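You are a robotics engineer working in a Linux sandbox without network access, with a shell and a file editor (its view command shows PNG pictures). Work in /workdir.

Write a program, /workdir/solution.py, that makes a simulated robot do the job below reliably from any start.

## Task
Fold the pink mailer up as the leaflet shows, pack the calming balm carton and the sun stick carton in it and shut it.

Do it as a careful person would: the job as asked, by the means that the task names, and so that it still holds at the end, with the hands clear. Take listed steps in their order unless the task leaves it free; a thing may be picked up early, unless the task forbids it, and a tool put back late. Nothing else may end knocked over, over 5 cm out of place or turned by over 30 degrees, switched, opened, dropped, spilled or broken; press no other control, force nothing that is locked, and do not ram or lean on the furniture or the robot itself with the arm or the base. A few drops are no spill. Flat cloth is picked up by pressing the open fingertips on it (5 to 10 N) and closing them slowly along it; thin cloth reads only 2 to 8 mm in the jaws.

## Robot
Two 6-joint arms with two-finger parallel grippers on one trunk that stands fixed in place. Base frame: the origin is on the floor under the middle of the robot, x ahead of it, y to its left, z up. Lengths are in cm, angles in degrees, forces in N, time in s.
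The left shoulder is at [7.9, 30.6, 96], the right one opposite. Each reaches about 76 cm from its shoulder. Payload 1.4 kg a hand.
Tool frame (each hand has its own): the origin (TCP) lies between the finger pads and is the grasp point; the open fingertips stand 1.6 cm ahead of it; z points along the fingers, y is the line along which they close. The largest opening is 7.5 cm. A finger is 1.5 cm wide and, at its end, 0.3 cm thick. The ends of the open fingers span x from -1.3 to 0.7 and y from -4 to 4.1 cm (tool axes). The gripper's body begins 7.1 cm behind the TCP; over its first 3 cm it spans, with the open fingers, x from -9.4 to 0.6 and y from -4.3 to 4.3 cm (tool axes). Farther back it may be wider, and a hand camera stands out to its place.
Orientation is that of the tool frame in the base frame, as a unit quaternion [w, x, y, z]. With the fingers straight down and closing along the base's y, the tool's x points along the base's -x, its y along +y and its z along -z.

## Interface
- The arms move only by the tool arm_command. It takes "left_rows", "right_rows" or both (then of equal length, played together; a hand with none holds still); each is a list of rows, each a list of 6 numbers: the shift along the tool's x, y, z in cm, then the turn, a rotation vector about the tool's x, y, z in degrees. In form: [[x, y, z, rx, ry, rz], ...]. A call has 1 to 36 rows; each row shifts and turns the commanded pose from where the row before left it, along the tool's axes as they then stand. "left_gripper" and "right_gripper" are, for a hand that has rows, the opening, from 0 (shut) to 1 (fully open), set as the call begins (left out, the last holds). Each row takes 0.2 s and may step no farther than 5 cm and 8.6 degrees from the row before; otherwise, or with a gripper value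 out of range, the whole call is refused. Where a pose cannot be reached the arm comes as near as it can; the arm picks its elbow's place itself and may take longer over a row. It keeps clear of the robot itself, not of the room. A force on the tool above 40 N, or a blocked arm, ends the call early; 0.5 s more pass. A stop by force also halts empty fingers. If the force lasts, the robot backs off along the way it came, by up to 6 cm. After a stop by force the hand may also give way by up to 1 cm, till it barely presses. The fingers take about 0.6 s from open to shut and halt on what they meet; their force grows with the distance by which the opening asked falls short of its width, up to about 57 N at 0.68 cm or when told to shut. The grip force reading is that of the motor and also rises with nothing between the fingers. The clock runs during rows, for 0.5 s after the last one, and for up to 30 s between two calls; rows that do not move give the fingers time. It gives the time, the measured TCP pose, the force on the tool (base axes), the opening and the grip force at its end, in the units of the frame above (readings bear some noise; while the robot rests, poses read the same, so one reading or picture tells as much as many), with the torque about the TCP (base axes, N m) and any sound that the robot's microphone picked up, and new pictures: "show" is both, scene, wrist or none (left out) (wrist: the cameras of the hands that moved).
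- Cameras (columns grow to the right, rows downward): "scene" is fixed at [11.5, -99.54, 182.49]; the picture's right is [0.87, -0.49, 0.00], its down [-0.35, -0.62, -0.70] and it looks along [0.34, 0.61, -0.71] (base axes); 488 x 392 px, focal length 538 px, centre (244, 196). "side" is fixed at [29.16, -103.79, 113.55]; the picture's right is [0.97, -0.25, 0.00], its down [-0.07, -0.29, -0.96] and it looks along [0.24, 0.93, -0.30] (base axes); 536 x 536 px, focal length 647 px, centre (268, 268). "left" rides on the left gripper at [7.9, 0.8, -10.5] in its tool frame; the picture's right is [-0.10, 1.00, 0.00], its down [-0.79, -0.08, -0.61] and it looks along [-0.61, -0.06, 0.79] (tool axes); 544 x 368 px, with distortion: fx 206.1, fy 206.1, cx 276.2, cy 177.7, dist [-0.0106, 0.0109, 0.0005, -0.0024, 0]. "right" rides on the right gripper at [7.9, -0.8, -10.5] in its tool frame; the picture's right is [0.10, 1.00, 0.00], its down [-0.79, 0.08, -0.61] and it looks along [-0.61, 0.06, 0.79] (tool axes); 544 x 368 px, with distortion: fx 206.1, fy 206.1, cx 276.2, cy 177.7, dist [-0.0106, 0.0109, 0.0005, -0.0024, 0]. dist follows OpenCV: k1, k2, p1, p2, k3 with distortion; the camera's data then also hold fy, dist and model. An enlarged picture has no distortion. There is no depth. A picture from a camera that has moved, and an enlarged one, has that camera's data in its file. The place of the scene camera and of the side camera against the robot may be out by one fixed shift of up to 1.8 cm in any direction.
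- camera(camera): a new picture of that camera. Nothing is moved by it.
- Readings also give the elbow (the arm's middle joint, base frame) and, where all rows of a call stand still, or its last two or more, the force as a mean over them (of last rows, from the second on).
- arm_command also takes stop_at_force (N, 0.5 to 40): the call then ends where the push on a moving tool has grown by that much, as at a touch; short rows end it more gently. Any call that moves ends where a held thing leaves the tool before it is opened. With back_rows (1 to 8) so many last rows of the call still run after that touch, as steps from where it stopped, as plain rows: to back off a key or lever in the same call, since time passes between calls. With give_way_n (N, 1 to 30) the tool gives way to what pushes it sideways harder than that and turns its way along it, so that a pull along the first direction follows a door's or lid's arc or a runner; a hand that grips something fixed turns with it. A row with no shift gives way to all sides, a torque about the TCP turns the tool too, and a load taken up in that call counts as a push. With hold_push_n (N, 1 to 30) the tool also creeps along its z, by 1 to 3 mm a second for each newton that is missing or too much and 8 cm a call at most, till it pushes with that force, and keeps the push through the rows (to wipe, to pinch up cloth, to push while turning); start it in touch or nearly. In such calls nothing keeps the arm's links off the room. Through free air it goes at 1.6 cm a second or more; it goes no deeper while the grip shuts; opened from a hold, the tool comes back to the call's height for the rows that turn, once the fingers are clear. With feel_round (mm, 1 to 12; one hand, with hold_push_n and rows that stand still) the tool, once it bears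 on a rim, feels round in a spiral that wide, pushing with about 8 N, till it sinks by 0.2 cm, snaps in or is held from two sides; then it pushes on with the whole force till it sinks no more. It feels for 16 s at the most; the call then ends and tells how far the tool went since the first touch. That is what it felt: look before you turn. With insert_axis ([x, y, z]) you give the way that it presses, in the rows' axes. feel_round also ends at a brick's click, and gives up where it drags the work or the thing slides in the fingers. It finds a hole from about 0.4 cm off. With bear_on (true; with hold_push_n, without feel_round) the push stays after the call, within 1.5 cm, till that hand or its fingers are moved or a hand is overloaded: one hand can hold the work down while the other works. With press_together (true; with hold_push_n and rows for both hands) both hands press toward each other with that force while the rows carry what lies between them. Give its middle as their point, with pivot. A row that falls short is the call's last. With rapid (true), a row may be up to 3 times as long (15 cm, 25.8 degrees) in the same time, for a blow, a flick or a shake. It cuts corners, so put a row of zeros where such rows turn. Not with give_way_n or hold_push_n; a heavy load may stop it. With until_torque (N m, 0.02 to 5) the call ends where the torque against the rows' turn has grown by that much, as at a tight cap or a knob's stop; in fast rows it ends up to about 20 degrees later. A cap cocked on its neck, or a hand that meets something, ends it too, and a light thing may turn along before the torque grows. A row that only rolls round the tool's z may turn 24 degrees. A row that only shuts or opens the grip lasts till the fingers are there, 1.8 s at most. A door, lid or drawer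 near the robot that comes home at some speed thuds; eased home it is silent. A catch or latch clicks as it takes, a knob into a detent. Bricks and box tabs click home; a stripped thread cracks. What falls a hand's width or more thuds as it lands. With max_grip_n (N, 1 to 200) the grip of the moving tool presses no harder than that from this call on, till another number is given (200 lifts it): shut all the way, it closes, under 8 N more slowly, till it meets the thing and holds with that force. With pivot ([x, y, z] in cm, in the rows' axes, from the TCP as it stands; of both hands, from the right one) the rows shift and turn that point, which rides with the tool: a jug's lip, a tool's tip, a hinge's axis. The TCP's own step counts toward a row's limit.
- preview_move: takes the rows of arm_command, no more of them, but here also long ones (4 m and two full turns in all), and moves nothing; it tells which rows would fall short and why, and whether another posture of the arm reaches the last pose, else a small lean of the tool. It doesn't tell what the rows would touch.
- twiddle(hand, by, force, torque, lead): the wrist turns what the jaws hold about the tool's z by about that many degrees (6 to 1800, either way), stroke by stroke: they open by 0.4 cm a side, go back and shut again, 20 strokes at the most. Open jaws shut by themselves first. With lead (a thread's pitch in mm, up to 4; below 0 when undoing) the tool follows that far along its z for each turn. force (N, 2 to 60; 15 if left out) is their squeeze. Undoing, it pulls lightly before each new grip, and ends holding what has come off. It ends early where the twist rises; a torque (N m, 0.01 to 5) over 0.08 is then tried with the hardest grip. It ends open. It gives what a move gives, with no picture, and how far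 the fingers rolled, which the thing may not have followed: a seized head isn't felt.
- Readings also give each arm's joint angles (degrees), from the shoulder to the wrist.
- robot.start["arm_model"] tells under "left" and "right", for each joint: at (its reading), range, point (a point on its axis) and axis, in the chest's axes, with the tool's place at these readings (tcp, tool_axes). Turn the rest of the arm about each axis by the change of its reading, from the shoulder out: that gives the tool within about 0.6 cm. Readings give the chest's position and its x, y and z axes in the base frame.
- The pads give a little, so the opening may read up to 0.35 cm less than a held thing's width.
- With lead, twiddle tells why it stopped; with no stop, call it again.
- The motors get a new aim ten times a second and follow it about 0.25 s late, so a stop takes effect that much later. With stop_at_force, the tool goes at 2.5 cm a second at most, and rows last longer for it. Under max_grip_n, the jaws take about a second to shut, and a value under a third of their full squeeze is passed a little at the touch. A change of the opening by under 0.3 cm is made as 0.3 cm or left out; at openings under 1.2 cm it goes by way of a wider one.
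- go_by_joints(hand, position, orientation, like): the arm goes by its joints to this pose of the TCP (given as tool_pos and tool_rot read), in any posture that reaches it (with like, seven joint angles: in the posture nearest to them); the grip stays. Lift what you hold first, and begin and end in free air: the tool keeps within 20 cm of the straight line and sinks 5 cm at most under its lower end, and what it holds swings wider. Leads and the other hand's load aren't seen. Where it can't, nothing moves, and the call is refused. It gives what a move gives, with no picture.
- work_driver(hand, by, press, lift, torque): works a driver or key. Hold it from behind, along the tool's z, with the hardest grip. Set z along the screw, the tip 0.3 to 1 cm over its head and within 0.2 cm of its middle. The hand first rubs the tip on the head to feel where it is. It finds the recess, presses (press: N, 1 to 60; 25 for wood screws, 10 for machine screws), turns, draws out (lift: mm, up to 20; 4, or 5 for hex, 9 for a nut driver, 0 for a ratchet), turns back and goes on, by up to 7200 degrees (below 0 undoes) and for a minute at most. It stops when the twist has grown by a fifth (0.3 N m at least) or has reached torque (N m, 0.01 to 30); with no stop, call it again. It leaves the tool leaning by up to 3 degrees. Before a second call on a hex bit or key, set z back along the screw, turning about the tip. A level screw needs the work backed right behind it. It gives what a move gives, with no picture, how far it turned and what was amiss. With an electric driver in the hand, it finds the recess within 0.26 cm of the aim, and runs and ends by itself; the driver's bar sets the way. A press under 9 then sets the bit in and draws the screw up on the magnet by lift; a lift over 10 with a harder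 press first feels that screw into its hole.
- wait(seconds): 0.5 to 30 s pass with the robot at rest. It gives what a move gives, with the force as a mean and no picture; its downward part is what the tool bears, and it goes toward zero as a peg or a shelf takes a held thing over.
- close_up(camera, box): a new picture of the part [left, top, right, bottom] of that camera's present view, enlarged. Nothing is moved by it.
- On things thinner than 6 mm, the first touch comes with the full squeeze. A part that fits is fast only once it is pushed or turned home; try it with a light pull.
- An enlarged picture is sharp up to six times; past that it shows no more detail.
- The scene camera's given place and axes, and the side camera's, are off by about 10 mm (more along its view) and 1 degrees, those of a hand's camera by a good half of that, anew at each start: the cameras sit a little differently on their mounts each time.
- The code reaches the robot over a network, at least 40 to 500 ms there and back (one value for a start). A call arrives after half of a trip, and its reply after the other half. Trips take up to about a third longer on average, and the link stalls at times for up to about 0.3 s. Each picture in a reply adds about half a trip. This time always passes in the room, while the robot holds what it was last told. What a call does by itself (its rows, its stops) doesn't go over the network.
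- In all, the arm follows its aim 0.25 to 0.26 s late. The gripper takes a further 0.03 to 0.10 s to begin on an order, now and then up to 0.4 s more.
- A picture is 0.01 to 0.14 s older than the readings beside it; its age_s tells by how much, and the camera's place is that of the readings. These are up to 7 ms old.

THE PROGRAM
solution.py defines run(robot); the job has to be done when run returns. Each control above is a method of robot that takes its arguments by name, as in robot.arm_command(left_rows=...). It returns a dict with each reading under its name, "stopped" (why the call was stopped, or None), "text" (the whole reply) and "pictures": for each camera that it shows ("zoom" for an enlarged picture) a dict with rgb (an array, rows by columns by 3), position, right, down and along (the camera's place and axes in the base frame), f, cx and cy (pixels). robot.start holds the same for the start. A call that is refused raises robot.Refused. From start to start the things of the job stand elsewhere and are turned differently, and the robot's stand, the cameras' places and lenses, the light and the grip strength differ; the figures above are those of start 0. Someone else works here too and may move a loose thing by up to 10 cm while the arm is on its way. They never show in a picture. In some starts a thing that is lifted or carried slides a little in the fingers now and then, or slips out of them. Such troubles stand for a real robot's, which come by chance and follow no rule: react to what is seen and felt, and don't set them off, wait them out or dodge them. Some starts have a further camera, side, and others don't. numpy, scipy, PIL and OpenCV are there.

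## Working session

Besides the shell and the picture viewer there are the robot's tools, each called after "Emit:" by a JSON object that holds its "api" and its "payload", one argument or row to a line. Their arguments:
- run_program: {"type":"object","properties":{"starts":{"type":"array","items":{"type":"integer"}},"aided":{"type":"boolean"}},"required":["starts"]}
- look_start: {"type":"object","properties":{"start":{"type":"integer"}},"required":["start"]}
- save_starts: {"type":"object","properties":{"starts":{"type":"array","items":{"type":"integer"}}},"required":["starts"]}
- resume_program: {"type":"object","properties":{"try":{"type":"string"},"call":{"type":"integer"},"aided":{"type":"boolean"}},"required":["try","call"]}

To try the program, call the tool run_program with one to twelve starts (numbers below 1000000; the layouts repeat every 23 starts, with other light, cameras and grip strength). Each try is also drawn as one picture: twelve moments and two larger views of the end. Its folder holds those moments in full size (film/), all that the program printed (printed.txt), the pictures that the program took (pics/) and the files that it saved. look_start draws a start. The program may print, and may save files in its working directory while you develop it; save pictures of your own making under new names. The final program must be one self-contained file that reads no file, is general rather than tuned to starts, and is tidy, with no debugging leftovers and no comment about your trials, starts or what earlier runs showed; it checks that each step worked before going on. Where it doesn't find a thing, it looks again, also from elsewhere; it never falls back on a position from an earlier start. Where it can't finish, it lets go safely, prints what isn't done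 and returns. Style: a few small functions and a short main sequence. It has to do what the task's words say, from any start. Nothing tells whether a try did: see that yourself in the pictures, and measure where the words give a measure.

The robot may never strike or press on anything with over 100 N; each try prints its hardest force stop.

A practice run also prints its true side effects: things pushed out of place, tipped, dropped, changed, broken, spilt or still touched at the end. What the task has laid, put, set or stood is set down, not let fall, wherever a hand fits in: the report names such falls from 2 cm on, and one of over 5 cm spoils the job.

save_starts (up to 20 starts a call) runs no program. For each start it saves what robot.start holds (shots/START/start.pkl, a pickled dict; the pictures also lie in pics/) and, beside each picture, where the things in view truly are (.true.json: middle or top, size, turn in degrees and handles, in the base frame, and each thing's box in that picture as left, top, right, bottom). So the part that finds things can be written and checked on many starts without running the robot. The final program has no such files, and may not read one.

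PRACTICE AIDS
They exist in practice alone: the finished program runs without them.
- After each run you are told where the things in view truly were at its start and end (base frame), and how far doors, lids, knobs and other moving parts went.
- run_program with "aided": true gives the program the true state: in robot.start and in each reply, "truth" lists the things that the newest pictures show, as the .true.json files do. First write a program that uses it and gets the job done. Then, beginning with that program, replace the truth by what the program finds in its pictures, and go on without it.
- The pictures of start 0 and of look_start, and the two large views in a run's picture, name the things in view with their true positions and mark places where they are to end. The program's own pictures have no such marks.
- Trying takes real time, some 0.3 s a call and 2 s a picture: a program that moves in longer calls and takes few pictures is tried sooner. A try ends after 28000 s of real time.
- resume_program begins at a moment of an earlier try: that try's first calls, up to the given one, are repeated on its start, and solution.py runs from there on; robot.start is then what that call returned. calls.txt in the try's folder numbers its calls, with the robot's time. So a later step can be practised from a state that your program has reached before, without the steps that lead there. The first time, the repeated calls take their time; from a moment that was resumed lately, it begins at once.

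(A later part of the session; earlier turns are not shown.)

Emit:
{"api": "resume_program", "payload": {
  "try": "040_start21",
  "call": 155,
  "aided": true
}}

```text
start 21: the program ran to its end; ended at 280 s after 46 calls; force stops 0; side effects: none; picture: runs/041_start21/film.png
truly, at the start (base frame, cm): pink mailer middle [33.1, 8.2, 74.1], turned -102.0 degrees; calming balm carton middle [50.4, 34.7, 74.9], turned -177.0 degrees; pink mailer inside top [33.5, 8.1, 74.3], turned -102.0 degrees; sun stick carton middle [37.8, -24.7, 74.9], turned 82.0 degrees; pink mailer right wall top middle [29.8, -7.0, 74.1], turned to 0.0 degrees (shut 90.0, open 0.0); pink mailer right outer wall middle [30.6, -3.6, 74.1], turned to -0.0 degrees (shut 90.0, open 0.0); pink mailer right inner wall middle [29.1, -10.3, 74.1], turned to 0.0 degrees (shut 90.0, open 0.0); pink mailer right front ear middle [22.3, -0.7, 74.1], turned to -0.0 degrees (shut 90.0, open 0.0); pink mailer right back ear middle [39.2, -4.4, 74.1], turned to 0.0 degrees (shut 90.0, open 0.0); pink mailer front wall middle [24.6, 10.0, 74.1], turned to 0.0 degrees (shut 90.0, open 0.0); pink mailer back wall middle [41.7, 6.3, 74.1], turned to -0.0 degrees (shut 90.0, open 0.0); pink mailer right lid wing middle [48.1, -5.4, 74.1], turned to 0.0 degrees (shut 90.0, open 0.0); pink mailer lid middle [50.2, 4.4, 74.1], turned to -0.0 degrees (shut 90.0, open 0.0); pink mailer left front ear middle [27.0, 20.8, 74.1], turned to -0.0 degrees (shut 90.0, open 0.0); pink mailer left outer wall middle [35.7, 19.9, 74.1], turned to -0.0 degrees (shut 90.0, open 0.0); pink mailer left back ear middle [43.9, 17.1, 74.1], turned to 0.0 degrees (shut 90.0, open 0.0)
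truly, at the end (base frame, cm): pink mailer middle [44.7, 0.6, 74.1], turned -101.0 degrees; calming balm carton middle [50.4, 34.7, 74.9], turned -177.0 degrees; pink mailer inside top [45.1, 0.6, 74.3], turned -101.0 degrees; sun stick carton middle [37.8, -24.7, 74.9], turned 82.0 degrees; pink mailer right inner wall middle [41.2, -17.9, 74.2], turned to -0.0 degrees (shut 90.0, open 0.0); pink mailer left front ear middle [39.7, 12.8, 76.7], turned to -1.0 degrees (shut 90.0, open 0.0); pink mailer right front ear middle [35.5, -8.8, 76.7], turned to -1.0 degrees (shut 90.0, open 0.0); pink mailer right wall top middle [41.8, -14.6, 74.2], turned to -0.0 degrees (shut 90.0, open 0.0); pink mailer left inner wall middle [48.3, 19.2, 74.2], turned to -0.0 degrees (shut 90.0, open 0.0); pink mailer right outer wall middle [42.5, -11.2, 74.2], turned to 0.0 degrees (shut 90.0, open 0.0); pink mailer left wall top middle [47.7, 15.8, 74.2], turned to -0.0 degrees (shut 90.0, open 0.0); pink mailer right lid wing middle [51.3, -8.5, 86.2], turned to 88.9 degrees (shut 90.0, open 0.0); pink mailer right back ear middle [49.0, -11.4, 77.1], turned to 1.4 degrees (shut 90.0, open 0.0); pink mailer left outer wall middle [47.0, 12.4, 74.2], turned to 0.0 degrees (shut 90.0, open 0.0); pink mailer front wall middle [37.6, 2.0, 76.8], turned to 58.7 degrees (shut 90.0, open 0.0); pink mailer left lid wing middle [54.3, 6.8, 86.1], turned to 85.7 degrees (shut 90.0, open 0.0)
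truly, parts that move: pink mailer right wall top turns from 90 (shut) to 0 (open) degrees: 0 at the start, 0 to 0 on the way, -0 at the end; pink mailer right outer wall turns from 90 (shut) to 0 (open) degrees: -0 at the start, -0 to 1.5 on the way, 0 at the end; pink mailer right inner wall turns from 90 (shut) to 0 (open) degrees: 0 at the start, 0 to 0 on the way, -0 at the end; pink mailer right front ear turns from 90 (shut) to 0 (open) degrees: -0 at the start, -7.3 to -0 on the way, -1 at the end; pink mailer right back ear turns from 90 (shut) to 0 (open) degrees: 0 at the start, 0 to 1.4 on the way, 1.4 at the end; pink mailer front wall turns from 90 (shut) to 0 (open) degrees: 0 at the start, 0 to 138.6 on the way, 58.7 at the end; pink mailer back wall turns from 90 (shut) to 0 (open) degrees: -0 at the start, -0 to 133.3 on the way, 73.9 at the end; pink mailer right lid wing turns from 90 (shut) to 0 (open) degrees: 0 at the start, 0 to 88.9 on the way, 88.9 at the end
left mount [-0.8 -0.3  1.3] skew [-2.2 -0.1  2.1] lift 0.49 q0.80
right mount [-0.  -0.4  1.9] skew [ 0.9 -0.   2.8] lift 0.20 q0.84
press 12 21
12 blocker l [-0.08 -4.7 0.42] read [ 0.6 -4.7 -0. ] F [ 3 -8 21] q0.8 # M44.6,0.6 y-102 t0 F=59
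14 b0 r [12.69 12.6 2.39] read [12.  12.3  2.5] F [ 0 -1  1] q0.7 # rG=89
23 b6 r [4.25 3.8 4.54] read [3.7 3.9 4.9] F [1 7 1] q0.4 # M44.8,0.8 y-100 t1 B=114 L=-6
     want [3.4 3.2 5.5] off [0.1 0.1 0.3]
26 b8 r [3.30 2.5 4.27] read [2.6 2.5 4.3] F [1 7 4] q0.6 # M44.8,0.8 y-100 t0 B=129 L=-24
     want [2.6 1.5 4.4] off [-0.5 -1.7  0.6]
28 p143 r [2.59 2.7 3.83] read [2.1 2.7 3.5] F [ 3  5 10] q0.5 # B=132 L=-27
30 p150 r [2.19 3.2 3.43] read [1.5 3.  2.9] F [ 2  5 11] q0.6 # B=133 L=-29
32 p158 r [1.70 3.6 2.68] read [1.2 3.2 2.2] F [ 3  8 13] q0.6 # 
34 p164 r [0.76 3.6 1.56] read [0.8 3.6 1.6] F [ 3  7 14] q0.0 # L=-30
# 
37 b72 r [6.45 7.0 4.11] read [6.4 7.2 4.3] F [ 1 -4  2] q0.8 # M44.7,0.7 y-101 t0 B=83 L=-14
# 
41 rest l [0.46 -2.7 9.78] read [ 0.1 -2.2  9.8] F [1 0 0] q0.8 # B=74 rBE=1
46  t=278 F=58.7 lG=85.7 rG=88.9 # 
resume 46
```

```bash
cd /workdir && ls . dev runs | head -150
```

```text
.:
dev
m0.png
m1.png
ortho.png
pics
runs
shots
solution.py
start0

dev:
a2.py
a3.py
a4.py
a5.py
a6.py
arm.py
b.sh
base0.py
base1.py
dbg.py
e1.py
e10.py
e11.py
e12.py
e13.py
e14.py
e15.py
e16.py
e17.py
e18.py
e19.py
e2.py
e20.py
e21.py
e3.py
e4.py
e5.py
e6.py
e7.py
e8.py
e9.py
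g1.py
g2.py
g3.py
g4.py
g5.py
geo.py
head.py
lg.py
mont.py
ops.py
t.py
vis.py
vt.py

runs:
003_start1
004_start21
005_start1
006_start21
007_start21
008_start21
009_start21
010_start21
011_start21
012_start21
013_start21
014_start21
015_start21
016_start21
017_start21
018_start21
019_start21
020_start15
020_start21
021_start21
022_start21
023_start21
024_start21
025_start21
026_start21
027_start21
028_start21
029_start21
030_start21
031_start21
032_start21
033_start21
034_start21
035_start21
036_start21
037_start21
038_start21
039_start21
040_start21
041_start21
```

```bash
cd /workdir && cat dev/head.py dev/vis.py dev/arm.py
```

```text
import cv2
import numpy as np
from numpy.linalg import norm
from scipy.spatial.transform import Rotation

A = np.array
TABLE = 74.
UP = A([0, 0, 1.])


def sin(a):
    return np.sin(np.radians(a))


def cos(a):
    return np.cos(np.radians(a))


def rv(vector):
    """Rotation matrix of a rotation vector in degrees."""
    return Rotation.from_rotvec(np.radians(vector)).as_matrix()


def vr(matrix):
    return np.degrees(Rotation.from_matrix(matrix).as_rotvec())


def Rz(a):
    return rv([0, 0, a])


def heading(axes):
    return np.degrees(np.arctan2(axes[1, 0], axes[0, 0]))


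def wrap(a, period=360):
    return (a + period / 2) % period - period / 2


class Trouble(Exception):
    """A step that did not work."""


# ---------------------------------------------------------------- the blank
# Mailer frame: origin on the table under the base's middle, x to its right, y toward the lid.
HALF = 0.15                                             # half the board's thickness


def both_halves(half):
    return half + [(-x, y) for x, y in half[::-1]]


def blank_panels():
    """name: (parent, a point on the crease, direction away from it, outline as it lies flat)"""
    panels = {
        'base': (None, (0, 0), (0, 1), both_halves([(8.83, -5.65), (8.83, 5.65)])),
        'front': ('base', (0, -5.65), (0, -1), both_halves(
            [(8.48, -5.65), (8.48, -11.85), (1.05, -11.85), (.85, -11.25), (.35, -10.85)])),
        'back': ('base', (0, 5.65), (0, 1), both_halves([(8.48, 5.65), (8.48, 11.95)])),
        'lid': ('back', (0, 11.95), (0, 1), both_halves([(7.72, 11.95), (7.72, 22.91)])),
        'tuck': ('lid', (0, 22.91), (0, 1), both_halves(
            [(7.2, 22.91), (7.2, 26.25), (6.9, 27.4), (6.05, 28.25), (4.9, 28.55)]))}
    ear = [(8.48, 6), (13.35, 6), (13.7, 6.35), (13.7, 10.2), (11.15, 11.6), (8.48, 11.75)]
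    tab = [(21.85, 1.8), (22.15, 1.95), (22.15, 4.05), (21.85, 4.2), (21.85, 5.13), (15.82, 5.42)]
    for side, s in (('right ', 1), ('left ', -1)):
        for name, parent, x, outline in (
                ('wing', 'lid', 7.72, [(7.72, 12.25), (9.2, 12.65), (10.2, 13.3), (11.3, 14.4),
                                       (13.05, 16.9), (13.05, 20.4), (7.72, 22.25)]),
                ('back ear', 'back', 8.48, ear),
                ('front ear', 'front', 8.48, [(x, -y) for x, y in ear]),
                ('outer', 'base', 8.83, [(8.83, -5.83), (15.13, -5.83), (15.13, 5.83), (8.83, 5.83)]),
                ('top', side + 'outer', 15.13, [(15.13, -5.42), (15.82, -5.42), (15.82, 5.42), (15.13, 5.42)]),
                ('inner', side + 'top', 15.82, tab + [(x, -y) for x, y in tab[::-1]])):
            panels[side + name] = (parent, (s * x, 0), (s, 0), [(s * u, v) for u, v in outline])
    return panels


PANELS = blank_panels()
NAMES = list(PANELS)
SLOTS = [[(s * 7.92, e * 1.8), (s * 8.4, e * 1.8), (s * 8.4, e * 4.17), (s * 7.92, e * 4.17)]
         for s in (1, -1) for e in (1, -1)]


def panel_at(xy, chart=[]):
    """Index of the panel at these points of the flat blank, -1 beside it."""
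    if not chart:
        chart.append(np.full((1200, 1200), -1, np.int16))
        for i, outline in [*enumerate(p[3] for p in PANELS.values()), *((-1, s) for s in SLOTS)]:
            cv2.fillPoly(chart[0], [np.int32(np.round((A(outline) + 30) * 20))], i)
    cell = np.clip(np.round((xy + 30) * 20), 0, 1199).astype(int)
    return chart[0][cell[..., 1], cell[..., 0]]


def rim_points():
    """Points along all outlines: place, outward direction, panel, panel beyond it (or -1)."""
    found = []
    for i, outline in [*enumerate(p[3] for p in PANELS.values()), *((0, s) for s in SLOTS)]:
        for a, b in zip(A(outline), np.roll(outline, -1, 0)):
            length = norm(b - a)
            out = A([b[1] - a[1], a[0] - b[0]]) / length
            for t in (np.arange(round(length / .5)) + .5) / max(round(length / .5), 1):
                p = a + t * (b - a)
                out = out if panel_at(p - .1 * out) == i else -out
                found.append([*p, *out, i, panel_at(p + .1 * out)])
    found = A(found)
    return found[:, :2], found[:, 2:4], found[:, 4].astype(int), found[:, 5].astype(int)


RIM, RIM_OUT, RIM_OF, RIM_NEXT = rim_points()


def carries(a, b):
    return b is not None and (a == b or carries(a, PANELS[b][0]))


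CARRIES = {a: A([carries(a, b) for b in NAMES]) for a in NAMES}


class Mailer:
    """Pose of the base and angle of each crease."""

    def __init__(self, origin, axes, angles=()):
        self.origin, self.axes = A(origin, float), A(axes)
        self.angles = {**dict.fromkeys(NAMES, 0.), **dict(angles)}

    def bent(self, angles=()):
        return Mailer(self.origin, self.axes, {**self.angles, **dict(angles)})

    def frames(self):
        """Per panel: the rotation and shift that take its flat mid-plane into the room."""
        turn, shift = [self.axes], [self.origin + HALF * self.axes[:, 2]]
        for name in NAMES[1:]:
            parent, at, (u, v), _ = PANELS[name]
            k, at, c, s = NAMES.index(parent), A([*at, 0]), cos(self.angles[name]), sin(self.angles[name])
            bend = A([[v * v + c * u * u, 0, -s * u], [0, u * u + c * v * v, -s * v], [s * u, s * v, c]])
            turn.append(turn[k] @ bend)
            shift.append(shift[k] + turn[k] @ (at - bend @ at))
        return A(turn), A(shift)


# ---------------------------------------------------------------- pictures
class View:
    """A picture without distortion, with its camera and its colour classes."""

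    def __init__(self, picture):
        rgb, self.f, self.c = picture['rgb'], picture['f'], A([picture['cx'], picture['cy']])
        self.eye = A(picture['position'], float)
        self.axes = A([picture['right'], picture['down'], picture['along']])
        if picture.get('dist') is not None:
            lens = A([[self.f, 0, self.c[0]], [0, picture['fy'], self.c[1]], [0, 0, 1]])
            ideal = A([[self.f, 0, self.c[0]], [0, self.f, self.c[1]], [0, 0, 1]])
            rgb = cv2.undistort(rgb, lens, A(picture['dist']), None, ideal)
        self.rgb = cv2.GaussianBlur(rgb.astype(np.float32), (0, 0), .7)
        r, g, b = np.log(self.rgb + 8).transpose(2, 0, 1)
        self.red, self.blue, self.bright = r - g, b - g, self.rgb.max(2)
        self.known = cv2.dilate(np.uint8(self.bright > 55), np.ones((5, 5)))
        self.known = cv2.erode(self.known, np.ones((9, 9)), borderValue=0).astype(np.float32)
        ramp = lambda v, a, b: np.clip((v - a) / (b - a), 0, 1)
        self.pink = ramp(self.red, .12, .22) * ramp(self.blue, -.3, -.08) * ramp(self.bright, 45, 70)
        self.colour = np.dstack([.6 * r, 1.5 * self.red, 1.5 * self.blue])

    def project(self, points):
        q = (points - self.eye) @ self.axes.T
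        return self.c + self.f * q[..., :2] / np.maximum(q[..., 2:], .5)

    def sample(self, layer, px):
        px = px.astype(np.float32)
        return cv2.remap(layer, px[..., 0], px[..., 1], cv2.INTER_LINEAR)


def visible_rim(view, mailer):
    """The mailer's edges that the camera can see: points, pixels, outward pixel directions, panels."""
    turn, shift = mailer.frames()
    eye = np.einsum('kij,ki->kj', turn, view.eye - shift)
    face = np.sign(eye[:, 2])
    pts = np.einsum('nij,nj->ni', turn[RIM_OF][:, :, :2], RIM) + shift[RIM_OF]
    out = np.einsum('nij,nj->ni', turn[RIM_OF][:, :, :2], RIM_OUT)
    up = turn[RIM_OF][:, :, 2] * face[RIM_OF, None]
    along, ray, cut = np.cross(up, out), pts - view.eye, RIM_NEXT < 0
    across = np.cross(ray, along)
    across *= np.sign((across * out).sum(1, keepdims=True)) / norm(across, axis=1, keepdims=True)
    pts = pts + HALF * np.where(cut[:, None], up, across)
    keep = cut | ((face[RIM_OF] != face[RIM_NEXT]) & (face[RIM_OF] < 0))
    keep &= (np.abs((up * ray).sum(1)) > .12 * norm(ray, axis=1)) & (ray @ view.axes[2] > 2)
    pts, along, across, of, nxt = pts[keep], along[keep], across[keep], RIM_OF[keep], RIM_NEXT[keep]
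    local = np.einsum('kij,nki->nkj', turn, pts[:, None] - shift)
    t = (eye[:, 2] - HALF * face) / (eye[:, 2] - local[..., 2] + 1e-9)
    hit = panel_at(eye[:, :2] + np.clip(t, 0, 1)[..., None] * (local[..., :2] - eye[:, :2]))
    own = (of[:, None] == np.arange(len(NAMES))) | (nxt[:, None] == np.arange(len(NAMES)))
    hidden = ((t > 0) & (t < .99) & (hit == np.arange(len(NAMES))) & ~own).any(1)
    px = view.project(pts)
    normal = (view.project(pts + .1 * along) - px) @ A([[0, 1], [-1, 0]])
    normal *= np.sign((normal * (view.project(pts + .1 * across) - px)).sum(1, keepdims=True))
    normal /= norm(normal, axis=1, keepdims=True) + 1e-9
    keep = ~hidden & (view.sample(view.known, px[None])[0] > .9)
    return pts[keep], px[keep], normal[keep], of[keep]


def edge_strength(view, px, normal, reach):
    """How much each offset along the normals looks like the end of a pink face."""
    line = px[:, None] + np.arange(-reach - 2, reach + 3)[:, None] * normal[:, None]
    colour, pink, known = (view.sample(v, line) for v in (view.colour, view.pink, view.known))
    step = norm(colour[:, 3:-1] - colour[:, 1:-3], axis=2) + .5 * (pink[:, 1:-3] - pink[:, 3:-1])
    return np.clip(step, 0, None) * pink[:, :-4] * known[:, 2:-2]


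def fit(view, guess, free=(), reaches=(14, 9, 6, 4, 2, 2), doubt=(1.5, 4.)):
    """Draws the model onto the picture's edges; gives it and the share of its rim that was found."""
    m, moved = guess.bent(), np.zeros(6 + len(free))
    prior = 1 / A([doubt[0]] * 3 + [np.radians(doubt[1])] * 3 + [np.radians(12)] * len(free)) ** 2
    for reach in np.repeat(reaches, 2):
        pts, px, normal, of = visible_rim(view, m)
        if len(pts) < 20:
            return guess, 0.
        offsets = np.arange(-reach - 1, reach + 2)
        strength = edge_strength(view, px, normal, reach + 1)
        best = 1 + (strength * np.exp(-.5 * (offsets / reach) ** 2))[:, 1:-1].argmax(1)
        lo, top, hi = (strength[np.arange(len(pts)), best + k] for k in (-1, 0, 1))
        miss = offsets[best] + np.clip(.5 * (hi - lo) / np.maximum(2 * top - lo - hi, 1e-3), -.5, .5)
        q = (pts - view.eye) @ view.axes.T
        grad = np.c_[normal, -(normal * q[:, :2]).sum(1) / q[:, 2]] * (view.f / q[:, 2:]) @ view.axes
        columns = [grad, np.cross(pts - m.origin, grad)]
        turn, shift = m.frames()
        for name in free:
            k, (_, at, (u, v), _) = NAMES.index(name), PANELS[name]
            lever = np.cross(pts - shift[k] - turn[k] @ [*at, 0], grad)
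            columns.append((lever @ (turn[k] @ [v, -u, 0]) * CARRIES[name][of])[:, None])
        J, step = np.hstack(columns), np.zeros(len(moved))
        for _ in range(4):
            w = np.clip(top / .5, 0, 1) ** 2 / (1 + ((miss - J @ step) / (.3 + reach / 4)) ** 2) ** 2 / 4
            step = np.linalg.solve(J.T * w @ J + np.diag(prior), J.T * w @ miss - prior * moved)
        moved += step
        m = Mailer(m.origin + step[:3], rv(np.degrees(step[3:6])) @ m.axes, m.angles)
        for name, d in zip(free, np.degrees(step[6:])):
            m.angles[name] += d
    return m, np.mean((top > .15) & (np.abs(miss) < 1.3))


def fingertips(view, expected):
    """Pixels of the tips of the open fingers, which stand dark against the table."""
    found = []
    for u, v in expected:
        cols, rows = np.meshgrid(np.arange(u - 40, u + 40, .25), np.arange(v - 40, v + 50, .25))
        patch = view.sample(view.bright, np.dstack([cols, rows]))
        dark, light = np.percentile(patch, [5, 70])
        _, blobs = cv2.connectedComponents(np.uint8(patch < .6 * dark + .4 * light))
        finger = blobs == np.bincount(blobs[-1], minlength=2)[1:].argmax() + 1
        if not finger.any() or finger[0].any():
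            return None
        top = np.flatnonzero(finger.any(1))[0]
        found.append([cols[top:top + 16][finger[top:top + 16]].mean(), rows[top, 0]])
    return A(found)


def eye_from_tips(view, tips, pixels):
    """Where the camera must be to see these points at these pixels."""
    rays = np.c_[(pixels - view.c) / view.f, np.ones(len(tips))] @ view.axes
    across = [np.eye(3) - np.outer(r, r) / (r @ r) for r in rays]
    return np.linalg.solve(sum(across), sum(a @ t for a, t in zip(across, tips)))


# ---------------------------------------------------------------- the hands
TIP = A([.05, 0, 1.85])                                  # end of the shut fingers, tool axes
DOWN = A([[0, -1, 0], [-1, 0, 0], [0, 0, -1.]])         # fingers down, camera toward the mailer's front
STIFFNESS = (75, 75, 75, 10, 10, 10)                    # N m / rad, from the shoulder to the wrist


class Cell:
    """The robot, its last readings and what is known of the mailer."""

    def __init__(self, robot):
        self.robot, self.reading, self.mailer = robot, robot.start, None
        self.hands = self.left, self.right = Hand(self, 'left'), Hand(self, 'right')

    def move(self, ways, grips=(), step=3., turn=7., **options):
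        """Takes hands along lists of poses; False if a force or a limit cut that short."""
        rows = {hand: hand.rows(way, step, turn) for hand, way in ways.items()}
        count = max(map(len, rows.values()))
        options.update({hand.name + '_gripper': width / 7.5 for hand, width in dict(grips).items()})
        for i in range(0, count, 36):
            self.reading = self.robot.arm_command(**options, **{
                hand.name + '_rows': (r + [[0.] * 6] * (count - len(r)))[i:i + 36] for hand, r in rows.items()})
            if self.reading['stopped'] or 'out of reach' in self.reading['text']:
                for hand in ways:
                    hand.aim = hand.read()
                return False
        return True


class Hand:
    """Places are given for the right hand in the mailer's frame; the left hand mirrors them."""

    def __init__(self, cell, name):
        self.cell, self.name, self.side = cell, name, 1 if name == 'right' else -1
        self.aim = self.read()
        self.mount, self.skew, self.lift = np.zeros(3), np.eye(3), 0.     # errors of camera and readings

    def read(self):
        w, *xyz = self.cell.reading[self.name + '_tool_rot']
        return A(self.cell.reading[self.name + '_tool_pos'], float), Rotation.from_quat([*xyz, w]).as_matrix()

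    def width(self):
        return self.cell.reading[self.name + '_grip_width']

    def true(self):
        """The tool's pose, corrected by what the camera has shown."""
        p, R = self.read()
        return p + R @ TIP + self.lift * UP - R @ self.skew @ TIP, R @ self.skew

    def where(self, point=TIP):
        (p, R), m = self.true(), self.cell.mailer
        return (p + R @ (A(point) * [1, self.side, 1]) - m.origin) @ m.axes * [self.side, 1, 1]

    def joints(self, p, R):
        """A point on each joint's axis and its direction, with the tool at this pose."""
        hub = A([6, -30 * self.side, 96.])
        wrist = p - R @ [4.4, 0, 16.6]
        out = (wrist - hub) * [1, 1, 0] / norm((wrist - hub)[:2])
        across = np.cross(UP, out)
        link = R[:, 2] - across * (across @ R[:, 2])
        link /= norm(link)
        shoulder, forearm_end = hub + 2 * out, wrist - 7.4 * link
        span = forearm_end - shoulder
        bend = np.arccos(np.clip((span @ span + 26.4 ** 2 - 25.2 ** 2) / (2 * 26.4 * norm(span)), -1, 1))
        elbow = shoulder + 26.4 * rv(-np.degrees(bend) * across) @ span / norm(span)
        return [(hub, UP), (shoulder, across), (elbow, across), (forearm_end, across),
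                (wrist, np.cross(link, across)), (wrist, R[:, 2])]

    def pose(self, x, y, z, lean=0, pitch=0, spin=0, point=TIP, push=(0, 0, 0), frame=None):
        """The aim that puts a point of the fingers at this place, pushing there with this force.
        The hand leans to its own side by lean and toward the mailer's front by pitch."""
        frame = frame or self.cell.mailer
        axes, point = frame.axes * [self.side, 1, 1], A(point) * [1, self.side, 1]
        R = axes @ rv([pitch, 0, 0]) @ rv([0, lean, 0]) @ Rz(spin) @ DOWN * [1, self.side, 1]
        tip = frame.origin + axes @ [x, y, z] - self.lift * UP + R @ (TIP - point)
        R = R @ self.skew.T
        shift, twist = np.zeros(3), np.zeros(3)
        for (on, axis), k in zip(self.joints(tip - R @ TIP, R), STIFFNESS):
            give = axis @ np.cross(tip + R @ (point - TIP) - on, axes @ push) / 100 / k
            shift, twist = shift + give * np.cross(axis, tip - on), twist + give * axis
        R = rv(np.degrees(twist)) @ R
        return tip + shift - R @ TIP, R

    def rows(self, way, step, turn):
        rows, (p, R) = [], self.aim
        for goal, facing in way:
            twist = vr(R.T @ facing)
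            count = int(max(norm(goal - p) / step, norm(twist) / turn)) + 1
            for _ in range(count):
                rows.append([float(v) for v in (*R.T @ (goal - p) / count, *twist / count)])
                R = R @ rv(twist / count)
            p = goal
        self.aim = p, R
        return rows

    def move(self, *way, grip=None, **options):
        return self.cell.move({self: way}, {} if grip is None else {self: grip}, **options)

    def above(self, height):
        p, R = self.read()
        return p + height * UP, R

    def view(self):
        """A picture from the hand's camera, with the camera where it truly is."""
        view = View(self.cell.robot.camera(camera=self.name)['pictures'][self.name])
        (p, R), (q, S) = self.read(), self.true()
        view.eye = q + S @ R.T @ (view.eye + self.mount @ view.axes - p)
        view.axes = view.axes @ R @ S.T
        return view

    def find_mount(self):
        """The camera's true place on the hand follows from where it sees the open fingertips."""
        self.mount = np.zeros(3)
        view, (p, R), half = self.view(), self.true(), self.width() / 2 + .15
        tips = p + A([[.65, -half, 1.6], [.65, half, 1.6]]) @ R.T
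        pixels = fingertips(view, view.project(tips))
        if pixels is not None:
            self.mount = view.axes @ (eye_from_tips(view, tips, pixels) - view.eye)
        return pixels is not None and norm(self.mount) < 3

    def adopt(self, seen):
        """Takes the mailer as seen; any tilt or height of it is an error of this hand's readings."""
        (p, R), level = self.true(), rv(np.degrees(np.cross(seen.axes[:, 2], UP)))
        tip = p + R @ TIP
        origin = tip + level @ (seen.origin - tip)
        self.skew, self.lift = self.skew @ R.T @ level @ R, self.lift + TABLE - origin[2]
        self.cell.mailer = Mailer([*origin[:2], TABLE], Rz(heading(level @ seen.axes)), seen.angles)
```

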